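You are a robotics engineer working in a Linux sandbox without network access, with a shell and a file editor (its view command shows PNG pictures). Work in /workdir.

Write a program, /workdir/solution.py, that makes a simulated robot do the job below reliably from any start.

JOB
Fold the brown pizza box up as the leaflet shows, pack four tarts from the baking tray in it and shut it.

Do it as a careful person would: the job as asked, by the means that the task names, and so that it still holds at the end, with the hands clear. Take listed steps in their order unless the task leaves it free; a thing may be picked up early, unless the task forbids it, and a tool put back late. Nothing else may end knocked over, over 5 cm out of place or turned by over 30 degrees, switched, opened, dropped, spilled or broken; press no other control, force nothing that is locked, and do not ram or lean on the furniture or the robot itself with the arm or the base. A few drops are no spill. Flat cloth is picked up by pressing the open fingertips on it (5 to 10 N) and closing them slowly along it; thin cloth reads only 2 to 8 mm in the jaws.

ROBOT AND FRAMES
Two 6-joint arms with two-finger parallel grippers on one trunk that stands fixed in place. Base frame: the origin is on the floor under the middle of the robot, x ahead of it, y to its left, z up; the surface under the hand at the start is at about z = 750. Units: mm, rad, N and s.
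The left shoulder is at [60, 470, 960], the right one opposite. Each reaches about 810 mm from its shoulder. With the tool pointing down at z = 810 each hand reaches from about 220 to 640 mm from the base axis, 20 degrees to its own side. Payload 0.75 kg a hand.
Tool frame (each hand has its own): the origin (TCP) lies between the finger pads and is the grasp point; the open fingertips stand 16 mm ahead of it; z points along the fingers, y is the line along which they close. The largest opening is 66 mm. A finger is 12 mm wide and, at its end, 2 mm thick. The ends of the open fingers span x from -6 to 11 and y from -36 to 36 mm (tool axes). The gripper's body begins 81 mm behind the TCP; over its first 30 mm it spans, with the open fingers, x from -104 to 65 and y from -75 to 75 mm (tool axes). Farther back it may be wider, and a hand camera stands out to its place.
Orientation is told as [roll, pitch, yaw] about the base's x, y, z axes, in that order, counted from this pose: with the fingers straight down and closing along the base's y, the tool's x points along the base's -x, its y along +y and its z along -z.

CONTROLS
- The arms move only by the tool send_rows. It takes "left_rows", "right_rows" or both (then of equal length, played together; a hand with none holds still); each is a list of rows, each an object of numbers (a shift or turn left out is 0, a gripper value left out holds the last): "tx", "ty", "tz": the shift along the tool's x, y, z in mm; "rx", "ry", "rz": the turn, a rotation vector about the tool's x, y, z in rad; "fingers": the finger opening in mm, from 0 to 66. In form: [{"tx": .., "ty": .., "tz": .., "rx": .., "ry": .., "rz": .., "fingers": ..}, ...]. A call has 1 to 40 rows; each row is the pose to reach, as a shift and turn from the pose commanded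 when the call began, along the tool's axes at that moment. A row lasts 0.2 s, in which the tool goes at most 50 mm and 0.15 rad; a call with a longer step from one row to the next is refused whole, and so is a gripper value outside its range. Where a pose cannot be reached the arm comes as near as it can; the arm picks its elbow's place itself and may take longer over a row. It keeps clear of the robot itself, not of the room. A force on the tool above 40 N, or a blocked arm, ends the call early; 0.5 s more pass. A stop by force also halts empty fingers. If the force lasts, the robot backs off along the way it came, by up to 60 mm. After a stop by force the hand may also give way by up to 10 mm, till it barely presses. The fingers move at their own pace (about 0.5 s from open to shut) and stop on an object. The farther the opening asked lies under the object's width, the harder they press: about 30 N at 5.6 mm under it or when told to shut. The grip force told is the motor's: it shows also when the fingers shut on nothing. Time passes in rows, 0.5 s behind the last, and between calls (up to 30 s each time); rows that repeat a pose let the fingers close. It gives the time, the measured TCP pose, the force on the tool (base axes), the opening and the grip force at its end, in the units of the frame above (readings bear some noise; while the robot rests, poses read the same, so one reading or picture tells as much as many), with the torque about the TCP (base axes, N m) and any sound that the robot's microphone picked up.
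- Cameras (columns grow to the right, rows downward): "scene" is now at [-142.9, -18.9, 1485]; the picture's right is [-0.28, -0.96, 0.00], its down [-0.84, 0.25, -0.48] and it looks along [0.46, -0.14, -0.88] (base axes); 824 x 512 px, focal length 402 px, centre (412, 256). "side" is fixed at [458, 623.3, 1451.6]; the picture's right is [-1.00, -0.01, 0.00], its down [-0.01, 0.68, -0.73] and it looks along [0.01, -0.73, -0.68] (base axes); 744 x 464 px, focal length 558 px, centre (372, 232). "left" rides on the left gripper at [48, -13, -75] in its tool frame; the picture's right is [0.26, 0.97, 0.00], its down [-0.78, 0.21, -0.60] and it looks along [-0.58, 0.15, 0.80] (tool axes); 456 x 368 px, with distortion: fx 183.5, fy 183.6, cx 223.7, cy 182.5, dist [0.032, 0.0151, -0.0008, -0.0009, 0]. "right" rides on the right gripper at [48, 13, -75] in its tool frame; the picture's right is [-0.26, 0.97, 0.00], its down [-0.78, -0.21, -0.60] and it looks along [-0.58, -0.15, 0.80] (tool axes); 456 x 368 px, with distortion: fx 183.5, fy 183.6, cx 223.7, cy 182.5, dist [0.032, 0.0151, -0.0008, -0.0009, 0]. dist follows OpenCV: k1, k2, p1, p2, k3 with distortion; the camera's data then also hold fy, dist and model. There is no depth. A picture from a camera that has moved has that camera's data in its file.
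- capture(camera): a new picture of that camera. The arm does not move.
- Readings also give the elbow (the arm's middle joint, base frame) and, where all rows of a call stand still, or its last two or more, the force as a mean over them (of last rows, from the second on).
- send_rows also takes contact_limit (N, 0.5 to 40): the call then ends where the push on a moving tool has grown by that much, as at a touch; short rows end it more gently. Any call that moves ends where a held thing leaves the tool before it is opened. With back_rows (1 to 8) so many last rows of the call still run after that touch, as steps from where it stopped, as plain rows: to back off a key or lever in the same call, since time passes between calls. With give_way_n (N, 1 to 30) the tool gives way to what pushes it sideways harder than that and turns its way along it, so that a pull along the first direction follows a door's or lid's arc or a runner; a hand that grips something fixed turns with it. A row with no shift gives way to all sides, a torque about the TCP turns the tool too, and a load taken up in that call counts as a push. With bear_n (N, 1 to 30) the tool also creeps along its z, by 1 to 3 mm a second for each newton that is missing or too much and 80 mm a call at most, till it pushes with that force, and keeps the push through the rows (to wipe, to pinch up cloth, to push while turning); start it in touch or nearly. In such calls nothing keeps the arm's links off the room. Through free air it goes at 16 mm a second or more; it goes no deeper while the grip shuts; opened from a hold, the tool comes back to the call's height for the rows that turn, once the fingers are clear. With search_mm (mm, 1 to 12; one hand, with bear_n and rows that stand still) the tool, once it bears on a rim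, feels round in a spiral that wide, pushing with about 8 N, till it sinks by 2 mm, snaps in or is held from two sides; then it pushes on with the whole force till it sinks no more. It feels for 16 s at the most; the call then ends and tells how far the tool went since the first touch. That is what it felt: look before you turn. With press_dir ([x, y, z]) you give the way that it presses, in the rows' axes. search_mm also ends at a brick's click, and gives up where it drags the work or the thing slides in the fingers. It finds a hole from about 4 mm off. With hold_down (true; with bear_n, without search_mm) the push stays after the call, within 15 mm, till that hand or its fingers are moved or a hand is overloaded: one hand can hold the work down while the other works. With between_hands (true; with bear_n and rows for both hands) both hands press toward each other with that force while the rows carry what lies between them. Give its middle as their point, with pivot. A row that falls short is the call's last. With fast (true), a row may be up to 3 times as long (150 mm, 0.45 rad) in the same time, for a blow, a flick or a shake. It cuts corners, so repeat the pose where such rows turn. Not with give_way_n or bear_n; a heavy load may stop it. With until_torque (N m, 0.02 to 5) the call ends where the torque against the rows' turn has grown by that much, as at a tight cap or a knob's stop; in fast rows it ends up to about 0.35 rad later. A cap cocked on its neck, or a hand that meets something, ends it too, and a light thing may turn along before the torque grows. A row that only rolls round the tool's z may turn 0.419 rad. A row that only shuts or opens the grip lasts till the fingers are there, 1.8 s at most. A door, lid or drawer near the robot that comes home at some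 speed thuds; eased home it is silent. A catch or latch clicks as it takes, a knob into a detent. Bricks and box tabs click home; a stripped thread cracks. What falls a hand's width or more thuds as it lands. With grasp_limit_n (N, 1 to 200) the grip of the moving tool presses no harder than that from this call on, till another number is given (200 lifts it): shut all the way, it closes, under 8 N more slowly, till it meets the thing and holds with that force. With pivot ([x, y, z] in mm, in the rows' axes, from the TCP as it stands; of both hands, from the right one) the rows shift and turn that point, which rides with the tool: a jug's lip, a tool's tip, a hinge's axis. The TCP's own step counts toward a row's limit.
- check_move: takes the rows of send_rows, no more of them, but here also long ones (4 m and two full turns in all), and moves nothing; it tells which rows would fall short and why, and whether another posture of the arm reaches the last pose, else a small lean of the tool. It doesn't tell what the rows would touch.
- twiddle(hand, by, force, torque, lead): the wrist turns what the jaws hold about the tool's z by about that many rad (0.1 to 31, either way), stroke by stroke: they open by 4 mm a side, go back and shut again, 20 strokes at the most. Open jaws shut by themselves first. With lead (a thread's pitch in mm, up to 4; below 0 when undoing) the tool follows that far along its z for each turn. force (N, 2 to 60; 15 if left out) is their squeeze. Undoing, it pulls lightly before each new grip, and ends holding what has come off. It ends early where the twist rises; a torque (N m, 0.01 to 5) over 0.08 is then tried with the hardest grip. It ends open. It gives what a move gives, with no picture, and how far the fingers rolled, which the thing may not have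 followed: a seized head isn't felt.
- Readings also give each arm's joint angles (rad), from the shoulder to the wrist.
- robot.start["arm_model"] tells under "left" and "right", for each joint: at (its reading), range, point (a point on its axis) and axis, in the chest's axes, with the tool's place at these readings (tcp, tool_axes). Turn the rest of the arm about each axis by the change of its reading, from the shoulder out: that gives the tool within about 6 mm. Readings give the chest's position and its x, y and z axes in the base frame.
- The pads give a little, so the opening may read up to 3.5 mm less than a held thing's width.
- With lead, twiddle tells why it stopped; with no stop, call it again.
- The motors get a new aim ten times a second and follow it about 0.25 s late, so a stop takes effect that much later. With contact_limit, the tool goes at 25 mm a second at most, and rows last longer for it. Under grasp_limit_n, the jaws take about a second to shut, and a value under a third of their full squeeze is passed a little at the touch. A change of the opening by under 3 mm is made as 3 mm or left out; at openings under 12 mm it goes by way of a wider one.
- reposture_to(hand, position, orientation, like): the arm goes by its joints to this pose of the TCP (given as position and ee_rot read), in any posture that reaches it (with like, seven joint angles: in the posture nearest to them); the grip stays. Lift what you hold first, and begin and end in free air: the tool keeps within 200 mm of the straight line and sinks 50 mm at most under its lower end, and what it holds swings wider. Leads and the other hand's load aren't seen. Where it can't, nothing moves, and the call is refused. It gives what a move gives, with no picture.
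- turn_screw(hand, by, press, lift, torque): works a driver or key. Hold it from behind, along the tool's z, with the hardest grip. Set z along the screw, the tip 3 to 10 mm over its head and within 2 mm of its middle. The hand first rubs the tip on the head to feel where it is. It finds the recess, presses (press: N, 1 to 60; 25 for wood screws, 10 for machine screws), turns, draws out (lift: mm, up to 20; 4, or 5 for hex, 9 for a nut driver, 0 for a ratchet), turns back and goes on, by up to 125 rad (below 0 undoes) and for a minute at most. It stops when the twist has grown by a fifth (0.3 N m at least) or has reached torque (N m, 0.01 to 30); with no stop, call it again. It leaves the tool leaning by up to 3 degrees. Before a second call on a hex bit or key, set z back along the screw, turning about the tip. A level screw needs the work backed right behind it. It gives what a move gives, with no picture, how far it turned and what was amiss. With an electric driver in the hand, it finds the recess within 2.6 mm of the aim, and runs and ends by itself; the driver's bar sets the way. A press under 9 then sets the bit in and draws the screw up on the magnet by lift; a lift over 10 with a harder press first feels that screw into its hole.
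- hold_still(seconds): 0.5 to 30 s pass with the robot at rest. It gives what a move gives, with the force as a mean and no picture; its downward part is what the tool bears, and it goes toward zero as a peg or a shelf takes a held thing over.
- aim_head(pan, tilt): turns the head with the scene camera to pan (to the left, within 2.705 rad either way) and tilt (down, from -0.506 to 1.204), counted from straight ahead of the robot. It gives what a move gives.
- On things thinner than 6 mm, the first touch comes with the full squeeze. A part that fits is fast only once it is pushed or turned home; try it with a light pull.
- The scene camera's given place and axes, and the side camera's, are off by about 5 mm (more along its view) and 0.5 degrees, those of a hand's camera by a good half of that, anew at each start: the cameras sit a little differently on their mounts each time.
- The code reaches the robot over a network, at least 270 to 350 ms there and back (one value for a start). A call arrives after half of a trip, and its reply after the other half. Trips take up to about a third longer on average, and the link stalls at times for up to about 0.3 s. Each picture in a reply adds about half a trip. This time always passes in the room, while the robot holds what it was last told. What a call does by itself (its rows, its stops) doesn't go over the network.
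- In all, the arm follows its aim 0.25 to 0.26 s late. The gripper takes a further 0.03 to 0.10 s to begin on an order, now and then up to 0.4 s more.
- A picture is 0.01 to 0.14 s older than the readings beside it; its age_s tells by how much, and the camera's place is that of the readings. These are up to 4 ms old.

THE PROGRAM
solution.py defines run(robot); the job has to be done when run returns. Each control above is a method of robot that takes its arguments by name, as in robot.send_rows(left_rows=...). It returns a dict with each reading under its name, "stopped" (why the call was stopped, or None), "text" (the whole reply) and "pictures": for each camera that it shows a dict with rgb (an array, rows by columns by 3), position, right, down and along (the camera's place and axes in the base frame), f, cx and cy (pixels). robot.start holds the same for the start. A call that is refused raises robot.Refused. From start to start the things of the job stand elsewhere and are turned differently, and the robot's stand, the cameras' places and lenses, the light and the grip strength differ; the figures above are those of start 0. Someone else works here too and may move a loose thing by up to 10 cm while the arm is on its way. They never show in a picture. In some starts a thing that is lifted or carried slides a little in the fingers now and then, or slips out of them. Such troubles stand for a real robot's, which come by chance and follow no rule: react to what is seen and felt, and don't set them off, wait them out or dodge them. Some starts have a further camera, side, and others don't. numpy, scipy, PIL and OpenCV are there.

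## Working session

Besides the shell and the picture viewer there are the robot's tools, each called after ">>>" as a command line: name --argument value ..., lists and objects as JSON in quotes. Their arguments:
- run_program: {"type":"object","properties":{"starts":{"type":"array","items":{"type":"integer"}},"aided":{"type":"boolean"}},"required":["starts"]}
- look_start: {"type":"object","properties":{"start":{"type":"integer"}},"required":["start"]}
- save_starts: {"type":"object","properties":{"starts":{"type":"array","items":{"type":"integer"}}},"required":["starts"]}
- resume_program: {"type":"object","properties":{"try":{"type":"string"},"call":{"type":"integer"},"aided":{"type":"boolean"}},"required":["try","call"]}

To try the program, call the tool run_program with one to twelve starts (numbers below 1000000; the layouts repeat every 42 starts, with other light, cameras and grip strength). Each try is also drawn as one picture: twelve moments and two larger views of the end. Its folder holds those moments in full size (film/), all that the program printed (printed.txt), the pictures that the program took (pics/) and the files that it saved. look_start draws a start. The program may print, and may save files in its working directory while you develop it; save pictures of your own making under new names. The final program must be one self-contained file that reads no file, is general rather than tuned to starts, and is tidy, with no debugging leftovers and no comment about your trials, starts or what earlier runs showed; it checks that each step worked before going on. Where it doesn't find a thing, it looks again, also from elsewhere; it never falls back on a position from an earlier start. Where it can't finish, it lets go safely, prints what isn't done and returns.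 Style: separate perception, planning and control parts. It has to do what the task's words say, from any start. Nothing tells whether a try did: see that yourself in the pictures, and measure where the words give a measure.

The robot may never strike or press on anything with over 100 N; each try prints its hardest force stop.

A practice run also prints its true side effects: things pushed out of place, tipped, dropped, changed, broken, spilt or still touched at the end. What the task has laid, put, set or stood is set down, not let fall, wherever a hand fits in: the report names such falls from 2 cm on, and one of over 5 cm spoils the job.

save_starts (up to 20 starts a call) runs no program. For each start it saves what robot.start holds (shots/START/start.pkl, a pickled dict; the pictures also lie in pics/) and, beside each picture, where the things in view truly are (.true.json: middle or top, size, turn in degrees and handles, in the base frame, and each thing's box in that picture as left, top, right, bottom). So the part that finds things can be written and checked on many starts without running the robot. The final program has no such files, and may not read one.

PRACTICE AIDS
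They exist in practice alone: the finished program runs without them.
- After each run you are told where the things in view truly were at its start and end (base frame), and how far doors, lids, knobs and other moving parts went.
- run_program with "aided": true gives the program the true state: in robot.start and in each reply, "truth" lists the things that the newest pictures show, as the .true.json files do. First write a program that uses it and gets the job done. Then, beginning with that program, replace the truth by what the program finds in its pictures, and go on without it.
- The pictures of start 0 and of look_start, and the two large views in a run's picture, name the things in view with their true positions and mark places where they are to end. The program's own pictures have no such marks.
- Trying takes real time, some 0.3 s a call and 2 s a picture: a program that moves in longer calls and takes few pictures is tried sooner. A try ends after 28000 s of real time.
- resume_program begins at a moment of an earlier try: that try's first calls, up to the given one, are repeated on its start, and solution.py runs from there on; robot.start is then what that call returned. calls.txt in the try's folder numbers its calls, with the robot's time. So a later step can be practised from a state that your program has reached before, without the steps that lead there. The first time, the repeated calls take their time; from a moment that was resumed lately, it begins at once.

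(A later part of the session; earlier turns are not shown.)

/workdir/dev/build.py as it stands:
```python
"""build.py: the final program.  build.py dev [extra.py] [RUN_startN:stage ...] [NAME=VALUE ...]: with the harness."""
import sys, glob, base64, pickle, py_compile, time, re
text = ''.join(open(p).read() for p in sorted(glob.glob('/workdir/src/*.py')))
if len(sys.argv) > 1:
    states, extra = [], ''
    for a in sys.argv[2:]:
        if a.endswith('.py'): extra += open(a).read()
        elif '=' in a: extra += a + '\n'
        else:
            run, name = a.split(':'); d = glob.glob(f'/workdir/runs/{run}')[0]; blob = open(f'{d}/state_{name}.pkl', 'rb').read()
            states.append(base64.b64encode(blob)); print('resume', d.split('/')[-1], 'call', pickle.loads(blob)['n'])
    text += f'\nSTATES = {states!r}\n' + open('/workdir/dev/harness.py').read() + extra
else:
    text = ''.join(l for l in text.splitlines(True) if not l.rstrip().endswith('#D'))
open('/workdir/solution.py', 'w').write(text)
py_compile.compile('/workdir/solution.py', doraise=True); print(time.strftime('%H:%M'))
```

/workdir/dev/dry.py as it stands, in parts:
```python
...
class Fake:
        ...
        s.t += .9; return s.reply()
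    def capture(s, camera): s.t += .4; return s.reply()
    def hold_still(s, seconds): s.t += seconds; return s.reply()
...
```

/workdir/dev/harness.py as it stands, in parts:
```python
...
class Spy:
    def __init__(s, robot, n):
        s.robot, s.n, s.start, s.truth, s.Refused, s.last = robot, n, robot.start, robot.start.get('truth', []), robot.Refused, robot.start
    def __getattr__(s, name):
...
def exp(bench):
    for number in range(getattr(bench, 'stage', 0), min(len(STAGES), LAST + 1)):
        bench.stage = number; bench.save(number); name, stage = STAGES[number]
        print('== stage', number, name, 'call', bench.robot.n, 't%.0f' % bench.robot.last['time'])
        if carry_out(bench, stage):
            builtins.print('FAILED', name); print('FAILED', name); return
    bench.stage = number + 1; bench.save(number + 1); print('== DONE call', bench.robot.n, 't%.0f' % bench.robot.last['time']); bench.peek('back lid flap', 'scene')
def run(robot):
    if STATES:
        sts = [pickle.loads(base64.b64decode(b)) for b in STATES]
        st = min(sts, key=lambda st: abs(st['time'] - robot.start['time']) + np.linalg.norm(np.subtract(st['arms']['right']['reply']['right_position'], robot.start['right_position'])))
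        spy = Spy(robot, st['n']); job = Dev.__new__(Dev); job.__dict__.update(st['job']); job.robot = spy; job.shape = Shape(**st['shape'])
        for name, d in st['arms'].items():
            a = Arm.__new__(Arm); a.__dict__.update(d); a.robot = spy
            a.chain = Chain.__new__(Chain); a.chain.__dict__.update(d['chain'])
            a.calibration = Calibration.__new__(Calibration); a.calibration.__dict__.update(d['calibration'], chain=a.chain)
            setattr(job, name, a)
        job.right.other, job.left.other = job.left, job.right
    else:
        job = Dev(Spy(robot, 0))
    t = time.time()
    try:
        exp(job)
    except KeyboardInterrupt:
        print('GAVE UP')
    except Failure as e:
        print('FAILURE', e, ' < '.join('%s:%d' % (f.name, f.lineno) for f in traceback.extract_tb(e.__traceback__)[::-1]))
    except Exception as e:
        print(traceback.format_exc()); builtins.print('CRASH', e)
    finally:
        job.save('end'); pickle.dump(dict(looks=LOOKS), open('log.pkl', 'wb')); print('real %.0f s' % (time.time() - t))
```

>>> run_program --starts '[0,1,6,10,14,18]' --aided true

```text
start 0: the program crashed; ended at 31 s after 14 calls; force stops 0; side effects: none; picture: runs/055_start0/film.png
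truly, at the start (base frame, mm): brown pizza box middle [438.0, -149.0, 751.0], turned 156.0 degrees; tart middle [501.0, 224.0, 764.0], turned 87.0 degrees; brown pizza box inside top [438.0, -150.0, 753.0], turned 156.0 degrees; tart middle [564.0, 124.0, 764.0], turned 37.0 degrees; tart middle [583.0, 206.0, 764.0], turned 137.0 degrees; tart middle [482.0, 143.0, 764.0], turned -13.0 degrees; baking tray middle [532.0, 174.0, 754.0], turned -13.0 degrees; brown pizza box right front ear middle [385.0, 3.0, 751.0], turned to -0.0 degrees (shut 90.0, open 0.0); brown pizza box right side middle [337.0, -104.0, 751.0], turned to 0.0 degrees (shut 90.0, open 0.0); red towel middle [416.0, 440.0, 771.0], its own corners [[446.0, 491.0, 751.0], [460.0, 377.0, 751.0], [414.0, 402.0, 787.0], [389.0, 546.0, 751.0]], 27% lying open; brown pizza box right back ear middle [291.0, -209.0, 751.0], turned to 0.0 degrees (shut 90.0, open 0.0); brown pizza box inner wall middle [508.0, 7.0, 751.0], turned to 0.0 degrees (shut 90.0, open 0.0); brown pizza box wall top middle [497.0, -18.0, 751.0], turned to -0.0 degrees (shut 90.0, open 0.0); brown pizza box front wall middle [486.0, -43.0, 751.0], turned to -0.0 degrees (shut 90.0, open 0.0); brown pizza box back wall middle [391.0, -255.0, 751.0], turned to -0.0 degrees (shut 90.0, open 0.0); brown pizza box right lid wing middle [253.0, -317.0, 751.0], turned to 0.0 degrees (shut 90.0, open 0.0)
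truly, at the end (base frame, mm): brown pizza box middle [438.0, -149.0, 751.0], turned 156.0 degrees; tart middle [501.0, 224.0, 764.0], turned 87.0 degrees; brown pizza box inside top [438.0, -150.0, 753.0], turned 156.0 degrees; tart middle [564.0, 124.0, 764.0], turned 37.0 degrees; tart middle [583.0, 206.0, 764.0], turned 137.0 degrees; tart middle [482.0, 143.0, 764.0], turned -13.0 degrees; brown pizza box right back ear middle [291.0, -209.0, 751.0], turned to 0.0 degrees (shut 90.0, open 0.0); brown pizza box right side middle [337.0, -104.0, 751.0], turned to 0.0 degrees (shut 90.0, open 0.0); brown pizza box back wall middle [391.0, -255.0, 751.0], turned to -0.0 degrees (shut 90.0, open 0.0); brown pizza box right lid wing middle [253.0, -317.0, 751.0], turned to 0.0 degrees (shut 90.0, open 0.0); brown pizza box lid middle [346.0, -355.0, 751.0], turned to -0.0 degrees (shut 90.0, open 0.0); brown pizza box left back ear middle [492.0, -299.0, 751.0], turned to 0.0 degrees (shut 90.0, open 0.0); brown pizza box left side middle [540.0, -194.0, 751.0], turned to 0.0 degrees (shut 90.0, open 0.0); brown pizza box right front ear middle [385.0, 3.0, 751.0], turned to -0.0 degrees (shut 90.0, open 0.0); brown pizza box front wall middle [486.0, -43.0, 751.0], turned to -0.0 degrees (shut 90.0, open 0.0); brown pizza box wall top middle [497.0, -18.0, 751.0], turned to -0.0 degrees (shut 90.0, open 0.0)
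truly, parts that move: brown pizza box right front ear turns from 90 (shut) to 0 (open) degrees: -0 at the start, -0 to -0 on the way, -0 at the end; brown pizza box right side turns from 90 (shut) to 0 (open) degrees: 0 at the start, 0 to 0 on the way, 0 at the end; brown pizza box right back ear turns from 90 (shut) to 0 (open) degrees: 0 at the start, 0 to 0 on the way, 0 at the end; brown pizza box inner wall turns from 90 (shut) to 0 (open) degrees: 0 at the start, 0 to 0 on the way, 0 at the end; brown pizza box wall top turns from 90 (shut) to 0 (open) degrees: -0 at the start, -0 to -0 on the way, -0 at the end; brown pizza box front wall turns from 90 (shut) to 0 (open) degrees: -0 at the start, -0 to -0 on the way, -0 at the end; brown pizza box back wall turns from 90 (shut) to 0 (open) degrees: -0 at the start, -0 to -0 on the way, -0 at the end; brown pizza box right lid wing turns from 90 (shut) to 0 (open) degrees: 0 at the start, 0 to 0 on the way, 0 at the end
CRASH 'time'
Traceback (most recent call last):
  File "solution.py", line 1973, in run
    job.save('end'); pickle.dump(dict(looks=LOOKS), open('log.pkl', 'wb')); print('real %.0f s' % (time.time() - t))
    ~~~~~~~~^^^^^^^
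  File "solution.py", line 1941, in save
    pickle.dump(dict(n=s.robot.n, time=s.robot.last['time'], arms=arms, job={k: v for k, v in s.__dict__.items() if k not in ('robot', 'right', 'left', 'shape', 'troubles')}, shape=s.shape.__dict__), open(f'state_{name}.pkl', 'wb'))
                                       ~~~~~~~~~~~~^^^^^^^^
KeyError: 'time'

start 1: the program crashed; ended at 30 s after 14 calls; force stops 0; side effects: none; picture: runs/055_start1/film.png
truly, at the start (base frame, mm): brown pizza box middle [333.0, -138.0, 751.0], turned 173.0 degrees; tart middle [493.0, 263.0, 764.0], turned 144.0 degrees; brown pizza box inside top [333.0, -140.0, 753.0], turned 173.0 degrees; tart middle [401.0, 188.0, 764.0], turned -6.0 degrees; tart middle [409.0, 271.0, 764.0], turned 94.0 degrees; tart middle [484.0, 179.0, 764.0], turned 44.0 degrees; brown pizza box front wall middle [348.0, -23.0, 751.0], turned to -0.0 degrees (shut 90.0, open 0.0); brown pizza box wall top middle [351.0, 4.0, 751.0], turned to -0.0 degrees (shut 90.0, open 0.0); brown pizza box inner wall middle [354.0, 31.0, 751.0], turned to 0.0 degrees (shut 90.0, open 0.0); brown pizza box left front ear middle [457.0, -35.0, 751.0], turned to -0.0 degrees (shut 90.0, open 0.0); brown pizza box right front ear middle [238.0, -8.0, 751.0], turned to -0.0 degrees (shut 90.0, open 0.0); brown pizza box left side middle [443.0, -152.0, 751.0], turned to 0.0 degrees (shut 90.0, open 0.0); brown pizza box right side middle [223.0, -124.0, 751.0], turned to 0.0 degrees (shut 90.0, open 0.0); baking tray middle [447.0, 225.0, 754.0], turned -6.0 degrees; brown pizza box back wall middle [318.0, -253.0, 751.0], turned to -0.0 degrees (shut 90.0, open 0.0); brown pizza box left back ear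 middle [428.0, -266.0, 751.0], turned to 0.0 degrees (shut 90.0, open 0.0)
truly, at the end (base frame, mm): brown pizza box middle [333.0, -138.0, 751.0], turned 173.0 degrees; tart middle [493.0, 263.0, 764.0], turned 144.0 degrees; brown pizza box inside top [333.0, -140.0, 753.0], turned 173.0 degrees; tart middle [401.0, 188.0, 764.0], turned -6.0 degrees; tart middle [409.0, 271.0, 764.0], turned 94.0 degrees; tart middle [484.0, 179.0, 764.0], turned 44.0 degrees; brown pizza box right side middle [223.0, -124.0, 751.0], turned to 0.0 degrees (shut 90.0, open 0.0); brown pizza box right back ear middle [209.0, -238.0, 751.0], turned to 0.0 degrees (shut 90.0, open 0.0); brown pizza box back wall middle [318.0, -253.0, 751.0], turned to -0.0 degrees (shut 90.0, open 0.0); brown pizza box right lid wing middle [204.0, -353.0, 751.0], turned to 0.0 degrees (shut 90.0, open 0.0); brown pizza box left side middle [443.0, -152.0, 751.0], turned to 0.0 degrees (shut 90.0, open 0.0); brown pizza box right front ear middle [238.0, -8.0, 751.0], turned to -0.0 degrees (shut 90.0, open 0.0); brown pizza box left back ear middle [428.0, -266.0, 751.0], turned to 0.0 degrees (shut 90.0, open 0.0); brown pizza box lid middle [305.0, -363.0, 751.0], turned to 0.0 degrees (shut 90.0, open 0.0); brown pizza box front wall middle [348.0, -23.0, 751.0], turned to -0.0 degrees (shut 90.0, open 0.0); brown pizza box wall top middle [351.0, 4.0, 751.0], turned to -0.0 degrees (shut 90.0, open 0.0)
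truly, parts that move: brown pizza box front wall turns from 90 (shut) to 0 (open) degrees: -0 at the start, -0 to -0 on the way, -0 at the end; brown pizza box wall top turns from 90 (shut) to 0 (open) degrees: -0 at the start, -0 to -0 on the way, -0 at the end; brown pizza box inner wall turns from 90 (shut) to 0 (open) degrees: 0 at the start, 0 to 0 on the way, 0 at the end; brown pizza box left front ear turns from 90 (shut) to 0 (open) degrees: -0 at the start, -0 to -0 on the way, -0 at the end; brown pizza box right front ear turns from 90 (shut) to 0 (open) degrees: -0 at the start, -0 to -0 on the way, -0 at the end; brown pizza box left side turns from 90 (shut) to 0 (open) degrees: 0 at the start, 0 to 0 on the way, 0 at the end; brown pizza box right side turns from 90 (shut) to 0 (open) degrees: 0 at the start, 0 to 0 on the way, 0 at the end; brown pizza box back wall turns from 90 (shut) to 0 (open) degrees: -0 at the start, -0 to -0 on the way, -0 at the end
CRASH 'time'
Traceback (most recent call last):
  File "solution.py", line 1973, in run
    job.save('end'); pickle.dump(dict(looks=LOOKS), open('log.pkl', 'wb')); print('real %.0f s' % (time.time() - t))
    ~~~~~~~~^^^^^^^
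  File "solution.py", line 1941, in save
    pickle.dump(dict(n=s.robot.n, time=s.robot.last['time'], arms=arms, job={k: v for k, v in s.__dict__.items() if k not in ('robot', 'right', 'left', 'shape', 'troubles')}, shape=s.shape.__dict__), open(f'state_{name}.pkl', 'wb'))
                                       ~~~~~~~~~~~~^^^^^^^^
KeyError: 'time'

start 6: the program crashed; ended at 31 s after 14 calls; force stops 0; side effects: none; picture: runs/055_start6/film.png
truly, at the start (base frame, mm): brown pizza box middle [366.0, -313.0, 751.0], turned 168.0 degrees; tart middle [309.0, 50.0, 764.0], turned -118.0 degrees; brown pizza box inside top [366.0, -314.0, 753.0], turned 168.0 degrees; tart middle [396.0, -31.0, 764.0], turned 92.0 degrees; tart middle [393.0, 53.0, 764.0], turned 142.0 degrees; tart middle [312.0, -34.0, 764.0], turned -168.0 degrees; baking tray middle [352.0, 10.0, 754.0], turned 92.0 degrees; brown pizza box right side middle [258.0, -290.0, 751.0], turned to 0.0 degrees (shut 90.0, open 0.0); brown pizza box front wall middle [389.0, -199.0, 751.0], turned to -0.0 degrees (shut 90.0, open 0.0); brown pizza box right front ear middle [281.0, -175.0, 751.0], turned to -0.0 degrees (shut 90.0, open 0.0); brown pizza box wall top middle [395.0, -172.0, 751.0], turned to -0.0 degrees (shut 90.0, open 0.0); brown pizza box inner wall middle [400.0, -146.0, 751.0], turned to 0.0 degrees (shut 90.0, open 0.0); brown pizza box back wall middle [343.0, -426.0, 751.0], turned to -0.0 degrees (shut 90.0, open 0.0); brown pizza box right back ear middle [235.0, -403.0, 751.0], turned to 0.0 degrees (shut 90.0, open 0.0); brown pizza box left side middle [474.0, -335.0, 751.0], turned to 0.0 degrees (shut 90.0, open 0.0); brown pizza box left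 front ear middle [498.0, -220.0, 751.0], turned to -0.0 degrees (shut 90.0, open 0.0)
truly, at the end (base frame, mm): brown pizza box middle [366.0, -313.0, 751.0], turned 168.0 degrees; tart middle [309.0, 50.0, 764.0], turned -118.0 degrees; brown pizza box inside top [366.0, -314.0, 753.0], turned 168.0 degrees; tart middle [396.0, -31.0, 764.0], turned 92.0 degrees; tart middle [393.0, 53.0, 764.0], turned 142.0 degrees; tart middle [312.0, -34.0, 764.0], turned -168.0 degrees; brown pizza box right back ear middle [235.0, -403.0, 751.0], turned to 0.0 degrees (shut 90.0, open 0.0); brown pizza box right side middle [258.0, -290.0, 751.0], turned to 0.0 degrees (shut 90.0, open 0.0); brown pizza box back wall middle [343.0, -426.0, 751.0], turned to -0.0 degrees (shut 90.0, open 0.0); brown pizza box right lid wing middle [221.0, -517.0, 751.0], turned to 0.0 degrees (shut 90.0, open 0.0); brown pizza box lid middle [320.0, -534.0, 751.0], turned to 0.0 degrees (shut 90.0, open 0.0); brown pizza box left back ear middle [451.0, -448.0, 751.0], turned to 0.0 degrees (shut 90.0, open 0.0); brown pizza box left side middle [474.0, -335.0, 751.0], turned to 0.0 degrees (shut 90.0, open 0.0); brown pizza box right front ear middle [281.0, -175.0, 751.0], turned to -0.0 degrees (shut 90.0, open 0.0); brown pizza box front wall middle [389.0, -199.0, 751.0], turned to -0.0 degrees (shut 90.0, open 0.0); brown pizza box wall top middle [395.0, -172.0, 751.0], turned to -0.0 degrees (shut 90.0, open 0.0)
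truly, parts that move: brown pizza box right side turns from 90 (shut) to 0 (open) degrees: 0 at the start, 0 to 0 on the way, 0 at the end; brown pizza box front wall turns from 90 (shut) to 0 (open) degrees: -0 at the start, -0 to -0 on the way, -0 at the end; brown pizza box right front ear turns from 90 (shut) to 0 (open) degrees: -0 at the start, -0 to -0 on the way, -0 at the end; brown pizza box wall top turns from 90 (shut) to 0 (open) degrees: -0 at the start, -0 to -0 on the way, -0 at the end; brown pizza box inner wall turns from 90 (shut) to 0 (open) degrees: 0 at the start, 0 to 0 on the way, 0 at the end; brown pizza box back wall turns from 90 (shut) to 0 (open) degrees: -0 at the start, -0 to -0 on the way, -0 at the end; brown pizza box right back ear turns from 90 (shut) to 0 (open) degrees: 0 at the start, 0 to 0 on the way, 0 at the end; brown pizza box left side turns from 90 (shut) to 0 (open) degrees: 0 at the start, 0 to 0 on the way, 0 at the end
CRASH 'time'
Traceback (most recent call last):
  File "solution.py", line 1973, in run
    job.save('end'); pickle.dump(dict(looks=LOOKS), open('log.pkl', 'wb')); print('real %.0f s' % (time.time() - t))
    ~~~~~~~~^^^^^^^
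  File "solution.py", line 1941, in save
    pickle.dump(dict(n=s.robot.n, time=s.robot.last['time'], arms=arms, job={k: v for k, v in s.__dict__.items() if k not in ('robot', 'right', 'left', 'shape', 'troubles')}, shape=s.shape.__dict__), open(f'state_{name}.pkl', 'wb'))
                                       ~~~~~~~~~~~~^^^^^^^^
KeyError: 'time'

start 10: the program crashed; ended at 31 s after 14 calls; force stops 0; side effects: none; picture: runs/055_start10/film.png
truly, at the start (base frame, mm): brown pizza box middle [418.0, -247.0, 751.0], turned -162.0 degrees; tart middle [488.0, 103.0, 764.0], turned -111.0 degrees; brown pizza box inside top [418.0, -248.0, 753.0], turned -162.0 degrees; tart middle [584.0, 33.0, 764.0], turned 99.0 degrees; tart middle [571.0, 116.0, 764.0], turned 149.0 degrees; tart middle [501.0, 20.0, 764.0], turned -161.0 degrees; brown pizza box inner wall middle [366.0, -85.0, 751.0], turned to 0.0 degrees (shut 90.0, open 0.0); brown pizza box right side middle [312.0, -281.0, 751.0], turned to 0.0 degrees (shut 90.0, open 0.0); brown pizza box front wall middle [382.0, -137.0, 751.0], turned to -0.0 degrees (shut 90.0, open 0.0); brown pizza box right front ear middle [277.0, -169.0, 751.0], turned to -0.0 degrees (shut 90.0, open 0.0); brown pizza box wall top middle [374.0, -110.0, 751.0], turned to -0.0 degrees (shut 90.0, open 0.0); baking tray middle [536.0, 68.0, 754.0], turned 99.0 degrees; brown pizza box left side middle [523.0, -213.0, 751.0], turned to 0.0 degrees (shut 90.0, open 0.0); brown pizza box back wall middle [453.0, -357.0, 751.0], turned to -0.0 degrees (shut 90.0, open 0.0); brown pizza box left front ear middle [487.0, -101.0, 751.0], turned to -0.0 degrees (shut 90.0, open 0.0); brown pizza box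 right back ear middle [348.0, -390.0, 751.0], turned to 0.0 degrees (shut 90.0, open 0.0)
truly, at the end (base frame, mm): brown pizza box middle [418.0, -247.0, 751.0], turned -162.0 degrees; tart middle [488.0, 103.0, 764.0], turned -111.0 degrees; brown pizza box inside top [418.0, -248.0, 753.0], turned -162.0 degrees; tart middle [584.0, 33.0, 764.0], turned 99.0 degrees; tart middle [571.0, 116.0, 764.0], turned 149.0 degrees; tart middle [501.0, 20.0, 764.0], turned -161.0 degrees; brown pizza box right back ear middle [348.0, -390.0, 751.0], turned to 0.0 degrees (shut 90.0, open 0.0); brown pizza box right side middle [312.0, -281.0, 751.0], turned to 0.0 degrees (shut 90.0, open 0.0); brown pizza box back wall middle [453.0, -357.0, 751.0], turned to -0.0 degrees (shut 90.0, open 0.0); brown pizza box right lid wing middle [392.0, -496.0, 751.0], turned to 0.0 degrees (shut 90.0, open 0.0); brown pizza box lid middle [487.0, -462.0, 751.0], turned to 0.0 degrees (shut 90.0, open 0.0); brown pizza box left back ear middle [558.0, -323.0, 751.0], turned to 0.0 degrees (shut 90.0, open 0.0); brown pizza box left side middle [523.0, -213.0, 751.0], turned to 0.0 degrees (shut 90.0, open 0.0); brown pizza box right front ear middle [277.0, -169.0, 751.0], turned to -0.0 degrees (shut 90.0, open 0.0); brown pizza box front wall middle [382.0, -137.0, 751.0], turned to -0.0 degrees (shut 90.0, open 0.0); brown pizza box wall top middle [374.0, -110.0, 751.0], turned to -0.0 degrees (shut 90.0, open 0.0)
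truly, parts that move: brown pizza box inner wall turns from 90 (shut) to 0 (open) degrees: 0 at the start, 0 to 0 on the way, 0 at the end; brown pizza box right side turns from 90 (shut) to 0 (open) degrees: 0 at the start, 0 to 0 on the way, 0 at the end; brown pizza box front wall turns from 90 (shut) to 0 (open) degrees: -0 at the start, -0 to -0 on the way, -0 at the end; brown pizza box right front ear turns from 90 (shut) to 0 (open) degrees: -0 at the start, -0 to -0 on the way, -0 at the end; brown pizza box wall top turns from 90 (shut) to 0 (open) degrees: -0 at the start, -0 to -0 on the way, -0 at the end; brown pizza box left side turns from 90 (shut) to 0 (open) degrees: 0 at the start, 0 to 0 on the way, 0 at the end; brown pizza box back wall turns from 90 (shut) to 0 (open) degrees: -0 at the start, -0 to -0 on the way, -0 at the end; brown pizza box left front ear turns from 90 (shut) to 0 (open) degrees: -0 at the start, -0 to -0 on the way, -0 at the end
CRASH 'time'
Traceback (most recent call last):
  File "solution.py", line 1973, in run
    job.save('end'); pickle.dump(dict(looks=LOOKS), open('log.pkl', 'wb')); print('real %.0f s' % (time.time() - t))
    ~~~~~~~~^^^^^^^
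  File "solution.py", line 1941, in save
    pickle.dump(dict(n=s.robot.n, time=s.robot.last['time'], arms=arms, job={k: v for k, v in s.__dict__.items() if k not in ('robot', 'right', 'left', 'shape', 'troubles')}, shape=s.shape.__dict__), open(f'state_{name}.pkl', 'wb'))
                                       ~~~~~~~~~~~~^^^^^^^^
KeyError: 'time'

start 14: the program crashed; ended at 31 s after 14 calls; force stops 0; side effects: none; picture: runs/055_start14/film.png
truly, at the start (base frame, mm): brown pizza box middle [409.0, -345.0, 751.0], turned -152.0 degrees; tart middle [371.0, -13.0, 764.0], turned 38.0 degrees; brown pizza box inside top [410.0, -347.0, 753.0], turned -152.0 degrees; tart middle [438.0, 39.0, 764.0], turned 88.0 degrees; tart middle [320.0, 54.0, 764.0], turned 138.0 degrees; tart middle [386.0, 105.0, 764.0], turned -172.0 degrees; baking tray middle [379.0, 46.0, 754.0], turned 38.0 degrees; brown pizza box inner wall middle [330.0, -195.0, 751.0], turned to 0.0 degrees (shut 90.0, open 0.0); brown pizza box front wall middle [355.0, -243.0, 751.0], turned to -0.0 degrees (shut 90.0, open 0.0); brown pizza box wall top middle [343.0, -219.0, 751.0], turned to -0.0 degrees (shut 90.0, open 0.0); brown pizza box left front ear middle [452.0, -190.0, 751.0], turned to -0.0 degrees (shut 90.0, open 0.0); brown pizza box right front ear middle [257.0, -293.0, 751.0], turned to -0.0 degrees (shut 90.0, open 0.0); brown pizza box right side middle [311.0, -397.0, 751.0], turned to 0.0 degrees (shut 90.0, open 0.0); red towel middle [366.0, 340.0, 771.0], its own corners [[396.0, 391.0, 751.0], [410.0, 277.0, 751.0], [364.0, 302.0, 787.0], [339.0, 446.0, 751.0]], 27% lying open; brown pizza box left side middle [507.0, -294.0, 751.0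], turned to 0.0 degrees (shut 90.0, open 0.0); brown pizza box back wall middle [463.0, -448.0, 751.0], turned to -0.0 degrees (shut 90.0, open 0.0)
truly, at the end (base frame, mm): brown pizza box middle [409.0, -345.0, 751.0], turned -152.0 degrees; tart middle [371.0, -13.0, 764.0], turned 38.0 degrees; brown pizza box inside top [410.0, -347.0, 753.0], turned -152.0 degrees; tart middle [438.0, 39.0, 764.0], turned 88.0 degrees; tart middle [320.0, 54.0, 764.0], turned 138.0 degrees; tart middle [386.0, 105.0, 764.0], turned -172.0 degrees; brown pizza box right back ear middle [365.0, -499.0, 751.0], turned to 0.0 degrees (shut 90.0, open 0.0); brown pizza box right side middle [311.0, -397.0, 751.0], turned to 0.0 degrees (shut 90.0, open 0.0); brown pizza box back wall middle [463.0, -448.0, 751.0], turned to -0.0 degrees (shut 90.0, open 0.0); brown pizza box right lid wing middle [426.0, -595.0, 751.0], turned to 0.0 degrees (shut 90.0, open 0.0); brown pizza box lid middle [514.0, -546.0, 751.0], turned to 0.0 degrees (shut 90.0, open 0.0); brown pizza box left back ear middle [560.0, -396.0, 751.0], turned to 0.0 degrees (shut 90.0, open 0.0); brown pizza box left side middle [507.0, -294.0, 751.0], turned to 0.0 degrees (shut 90.0, open 0.0); brown pizza box right front ear middle [257.0, -293.0, 751.0], turned to -0.0 degrees (shut 90.0, open 0.0); brown pizza box front wall middle [355.0, -243.0, 751.0], turned to -0.0 degrees (shut 90.0, open 0.0); brown pizza box wall top middle [343.0, -219.0, 751.0], turned to -0.0 degrees (shut 90.0, open 0.0)
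truly, parts that move: brown pizza box inner wall turns from 90 (shut) to 0 (open) degrees: 0 at the start, 0 to 0 on the way, 0 at the end; brown pizza box front wall turns from 90 (shut) to 0 (open) degrees: -0 at the start, -0 to -0 on the way, -0 at the end; brown pizza box wall top turns from 90 (shut) to 0 (open) degrees: -0 at the start, -0 to -0 on the way, -0 at the end; brown pizza box left front ear turns from 90 (shut) to 0 (open) degrees: -0 at the start, -0 to -0 on the way, -0 at the end; brown pizza box right front ear turns from 90 (shut) to 0 (open) degrees: -0 at the start, -0 to -0 on the way, -0 at the end; brown pizza box right side turns from 90 (shut) to 0 (open) degrees: 0 at the start, 0 to 0 on the way, 0 at the end; brown pizza box left side turns from 90 (shut) to 0 (open) degrees: 0 at the start, 0 to 0 on the way, 0 at the end; brown pizza box back wall turns from 90 (shut) to 0 (open) degrees: -0 at the start, -0 to -0 on the way, -0 at the end
CRASH 'time'
Traceback (most recent call last):
  File "solution.py", line 1973, in run
    job.save('end'); pickle.dump(dict(looks=LOOKS), open('log.pkl', 'wb')); print('real %.0f s' % (time.time() - t))
    ~~~~~~~~^^^^^^^
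  File "solution.py", line 1941, in save
    pickle.dump(dict(n=s.robot.n, time=s.robot.last['time'], arms=arms, job={k: v for k, v in s.__dict__.items() if k not in ('robot', 'right', 'left', 'shape', 'troubles')}, shape=s.shape.__dict__), open(f'state_{name}.pkl', 'wb'))
                                       ~~~~~~~~~~~~^^^^^^^^
KeyError: 'time'

start 18: the program crashed; ended at 30 s after 14 calls; force stops 0; side effects: none; picture: runs/055_start18/film.png
truly, at the start (base frame, mm): brown pizza box middle [503.0, -144.0, 751.0], turned -171.0 degrees; tart middle [506.0, 162.0, 764.0], turned -18.0 degrees; brown pizza box inside top [503.0, -146.0, 753.0], turned -171.0 degrees; tart middle [488.0, 244.0, 764.0], turned -118.0 degrees; tart middle [570.0, 262.0, 764.0], turned -168.0 degrees; tart middle [588.0, 180.0, 764.0], turned -68.0 degrees; brown pizza box right side middle [393.0, -161.0, 751.0], turned to 0.0 degrees (shut 90.0, open 0.0); brown pizza box right front ear middle [376.0, -45.0, 751.0], turned to -0.0 degrees (shut 90.0, open 0.0); brown pizza box front wall middle [485.0, -30.0, 751.0], turned to -0.0 degrees (shut 90.0, open 0.0); brown pizza box right back ear middle [411.0, -275.0, 751.0], turned to 0.0 degrees (shut 90.0, open 0.0); brown pizza box wall top middle [481.0, -3.0, 751.0], turned to -0.0 degrees (shut 90.0, open 0.0); brown pizza box inner wall middle [477.0, 24.0, 751.0], turned to 0.0 degrees (shut 90.0, open 0.0); brown pizza box back wall middle [520.0, -259.0, 751.0], turned to -0.0 degrees (shut 90.0, open 0.0); red towel middle [466.0, 490.0, 771.0], its own corners [[496.0, 540.0, 751.0], [510.0, 427.0, 751.0], [464.0, 452.0, 787.0], [439.0, 596.0, 751.0]], 27% lying open; brown pizza box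 left side middle [612.0, -127.0, 751.0], turned to 0.0 degrees (shut 90.0, open 0.0); brown pizza box left front ear middle [594.0, -11.0, 751.0], turned to -0.0 degrees (shut 90.0, open 0.0)
truly, at the end (base frame, mm): brown pizza box middle [503.0, -144.0, 751.0], turned -171.0 degrees; tart middle [506.0, 162.0, 764.0], turned -18.0 degrees; brown pizza box inside top [503.0, -146.0, 753.0], turned -171.0 degrees; tart middle [488.0, 244.0, 764.0], turned -118.0 degrees; tart middle [570.0, 262.0, 764.0], turned -168.0 degrees; tart middle [588.0, 180.0, 764.0], turned -68.0 degrees; brown pizza box right back ear middle [411.0, -275.0, 751.0], turned to 0.0 degrees (shut 90.0, open 0.0); brown pizza box right side middle [393.0, -161.0, 751.0], turned to 0.0 degrees (shut 90.0, open 0.0); brown pizza box back wall middle [520.0, -259.0, 751.0], turned to -0.0 degrees (shut 90.0, open 0.0); brown pizza box left back ear middle [629.0, -241.0, 751.0], turned to 0.0 degrees (shut 90.0, open 0.0); brown pizza box right lid wing middle [438.0, -386.0, 751.0], turned to 0.0 degrees (shut 90.0, open 0.0); brown pizza box left side middle [612.0, -127.0, 751.0], turned to 0.0 degrees (shut 90.0, open 0.0); brown pizza box lid middle [537.0, -368.0, 751.0], turned to 0.0 degrees (shut 90.0, open 0.0); brown pizza box front wall middle [485.0, -30.0, 751.0], turned to -0.0 degrees (shut 90.0, open 0.0); brown pizza box right front ear middle [376.0, -45.0, 751.0], turned to -0.0 degrees (shut 90.0, open 0.0); brown pizza box wall top middle [481.0, -3.0, 751.0], turned to -0.0 degrees (shut 90.0, open 0.0)
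truly, parts that move: brown pizza box right side turns from 90 (shut) to 0 (open) degrees: 0 at the start, 0 to 0 on the way, 0 at the end; brown pizza box right front ear turns from 90 (shut) to 0 (open) degrees: -0 at the start, -0 to -0 on the way, -0 at the end; brown pizza box front wall turns from 90 (shut) to 0 (open) degrees: -0 at the start, -0 to -0 on the way, -0 at the end; brown pizza box right back ear turns from 90 (shut) to 0 (open) degrees: 0 at the start, 0 to 0 on the way, 0 at the end; brown pizza box wall top turns from 90 (shut) to 0 (open) degrees: -0 at the start, -0 to -0 on the way, -0 at the end; brown pizza box inner wall turns from 90 (shut) to 0 (open) degrees: 0 at the start, 0 to 0 on the way, 0 at the end; brown pizza box back wall turns from 90 (shut) to 0 (open) degrees: -0 at the start, -0 to -0 on the way, -0 at the end; brown pizza box left side turns from 90 (shut) to 0 (open) degrees: 0 at the start, 0 to 0 on the way, 0 at the end
CRASH 'time'
Traceback (most recent call last):
  File "solution.py", line 1973, in run
    job.save('end'); pickle.dump(dict(looks=LOOKS), open('log.pkl', 'wb')); print('real %.0f s' % (time.time() - t))
    ~~~~~~~~^^^^^^^
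  File "solution.py", line 1941, in save
    pickle.dump(dict(n=s.robot.n, time=s.robot.last['time'], arms=arms, job={k: v for k, v in s.__dict__.items() if k not in ('robot', 'right', 'left', 'shape', 'troubles')}, shape=s.shape.__dict__), open(f'state_{name}.pkl', 'wb'))
                                       ~~~~~~~~~~~~^^^^^^^^
KeyError: 'time'
```

```bash
cd /workdir && sed -i "s/s.robot.last\['time'\]/s.robot.time/g; s/bench.robot.last\['time'\]/bench.robot.time/g; s/            s.last = r$/            s.last = r; s.time = r.get('time', s.time)/; s/robot.Refused, robot.start$/robot.Refused, robot.start; s.time = robot.start.get('time', 0)/; s/abs(st\['time'\] - robot.start\['time'\]) + np.linalg.norm(np.subtract(st\['arms'\]\['right'\]\['reply'\]\['right_position'\], robot.start\['right_position'\]))/match_state(st, robot.start)/" dev/harness.py && cat >> dev/harness.py <<'EOF'
def match_state(st, start):
    if 'time' in start: return abs(st['time'] - start['time'])
    return min(np.linalg.norm(np.subtract(p['position'], st['eyes'].get(k, (9999, 0, 0)))) for k, p in start['pictures'].items())
EOF
sed -i "s/time=s.robot.time, arms=arms/time=s.robot.time, eyes={k: p['position'] for k, p in s.robot.last.get('pictures', {}).items()}, arms=arms/" dev/harness.py
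sed -i "s/    def capture(s, camera): s.t += .4; return s.reply()/    def capture(s, camera): s.t += .4; return {'pictures': {camera: s.start['pictures'][camera]}, 'text': ''}/; s/^g\['Dev'\].save = .*$//" dev/dry.py
python3 dev/build.py dev && python3 dev/dry.py 6 && for s in 0 1 6 10 14 18; do cat runs/055_start$s/out.txt | head -7 | cut -c1-120; done
```

```text
00:05
6 sim time 801
== stage 0 finding the box call 0 t0
6 scan 0.81 [442 -156 -23] T[438 -149 -24]
8 lookR 145/18 s3 [441 -161 -24] z0 T[438 -149 -24] 
10 lookR 196/14 s7 [445 -155 -23] z0 T[438 -149 -24] 
12 lookR 157/2 s2 [445 -158 -24] z0 T[438 -149 -24] 
14 lookR 108/9 s4 [448 -157 -24] z1 T[438 -149 -24] 
Traceback (most recent call last):
== stage 0 finding the box call 0 t0
6 scan 0.73 [336 -152 -7] T[333 -138 -7]
8 lookR 155/20 s2 [328 -142 -5] z0 T[333 -138 -7] 
10 lookR 135/11 s1 [331 -141 -5] z0 T[333 -138 -7] 
12 lookR 155/4 s3 [334 -143 -7] z-0 T[333 -138 -7] 
14 lookR 104/10 s1 [336 -142 -8] z-0 T[333 -138 -7] 
Traceback (most recent call last):
== stage 0 finding the box call 0 t0
6 scan 0.77 [370 -306 -10] T[366 -313 -12]
8 lookR 146/21 s1 [367 -315 -11] z0 T[366 -313 -12] 
10 lookR 199/8 s0 [368 -313 -11] z0 T[366 -313 -12] 
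12 lookR 156/1 s1 [368 -314 -11] z0 T[366 -313 -12] 
14 lookR 105/10 s2 [368 -314 -11] z1 T[366 -313 -12] 
Traceback (most recent call last):
== stage 0 finding the box call 0 t0
6 scan 0.83 [424 -240 16] T[418 -247 18]
8 lookR 150/21 s4 [416 -253 18] z0 T[418 -247 18] 
10 lookR 199/12 s7 [419 -251 17] z1 T[418 -247 18] 
12 lookR 159/1 s3 [416 -252 18] z1 T[418 -247 18] 
14 lookR 85/11 s3 [417 -252 17] z1 T[418 -247 18] 
Traceback (most recent call last):
== stage 0 finding the box call 0 t0
6 scan 0.86 [406 -334 26] T[409 -345 28]
8 lookR 147/18 s1 [413 -345 25] z0 T[409 -345 28] 
10 lookR 196/12 s2 [413 -348 25] z1 T[409 -345 28] 
12 lookR 161/1 s4 [408 -348 27] z1 T[409 -345 28] 
14 lookR 107/11 s0 [407 -348 27] z1 T[409 -345 28] 
Traceback (most recent call last):
== stage 0 finding the box call 0 t0
6 scan 0.87 [506 -138 9] T[503 -144 9]
8 lookR 146/21 s1 [507 -147 8] z0 T[503 -144 9] 
10 lookR 200/10 s2 [506 -143 8] z1 T[503 -144 9] 
12 lookR 160/3 s1 [507 -145 8] z1 T[503 -144 9] 
14 lookR 105/9 s1 [505 -145 9] z0 T[503 -144 9] 
Traceback (most recent call last):
```

```bash
cd /workdir && ls && wc -l src/* solution.py && ls runs | tail -8
```

```text
__pycache__
dev
pics
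runs
shots
solution.py
src
src_old
start0
v
   138 src/a_geom.py
    89 src/b_box.py
   380 src/c_see.py
   350 src/d_plan.py
   225 src/e_arm.py
   686 src/f_job.py
  1976 solution.py
  3844 total
054_start18
054_start4
055_start0
055_start1
055_start10
055_start14
055_start18
055_start6
```

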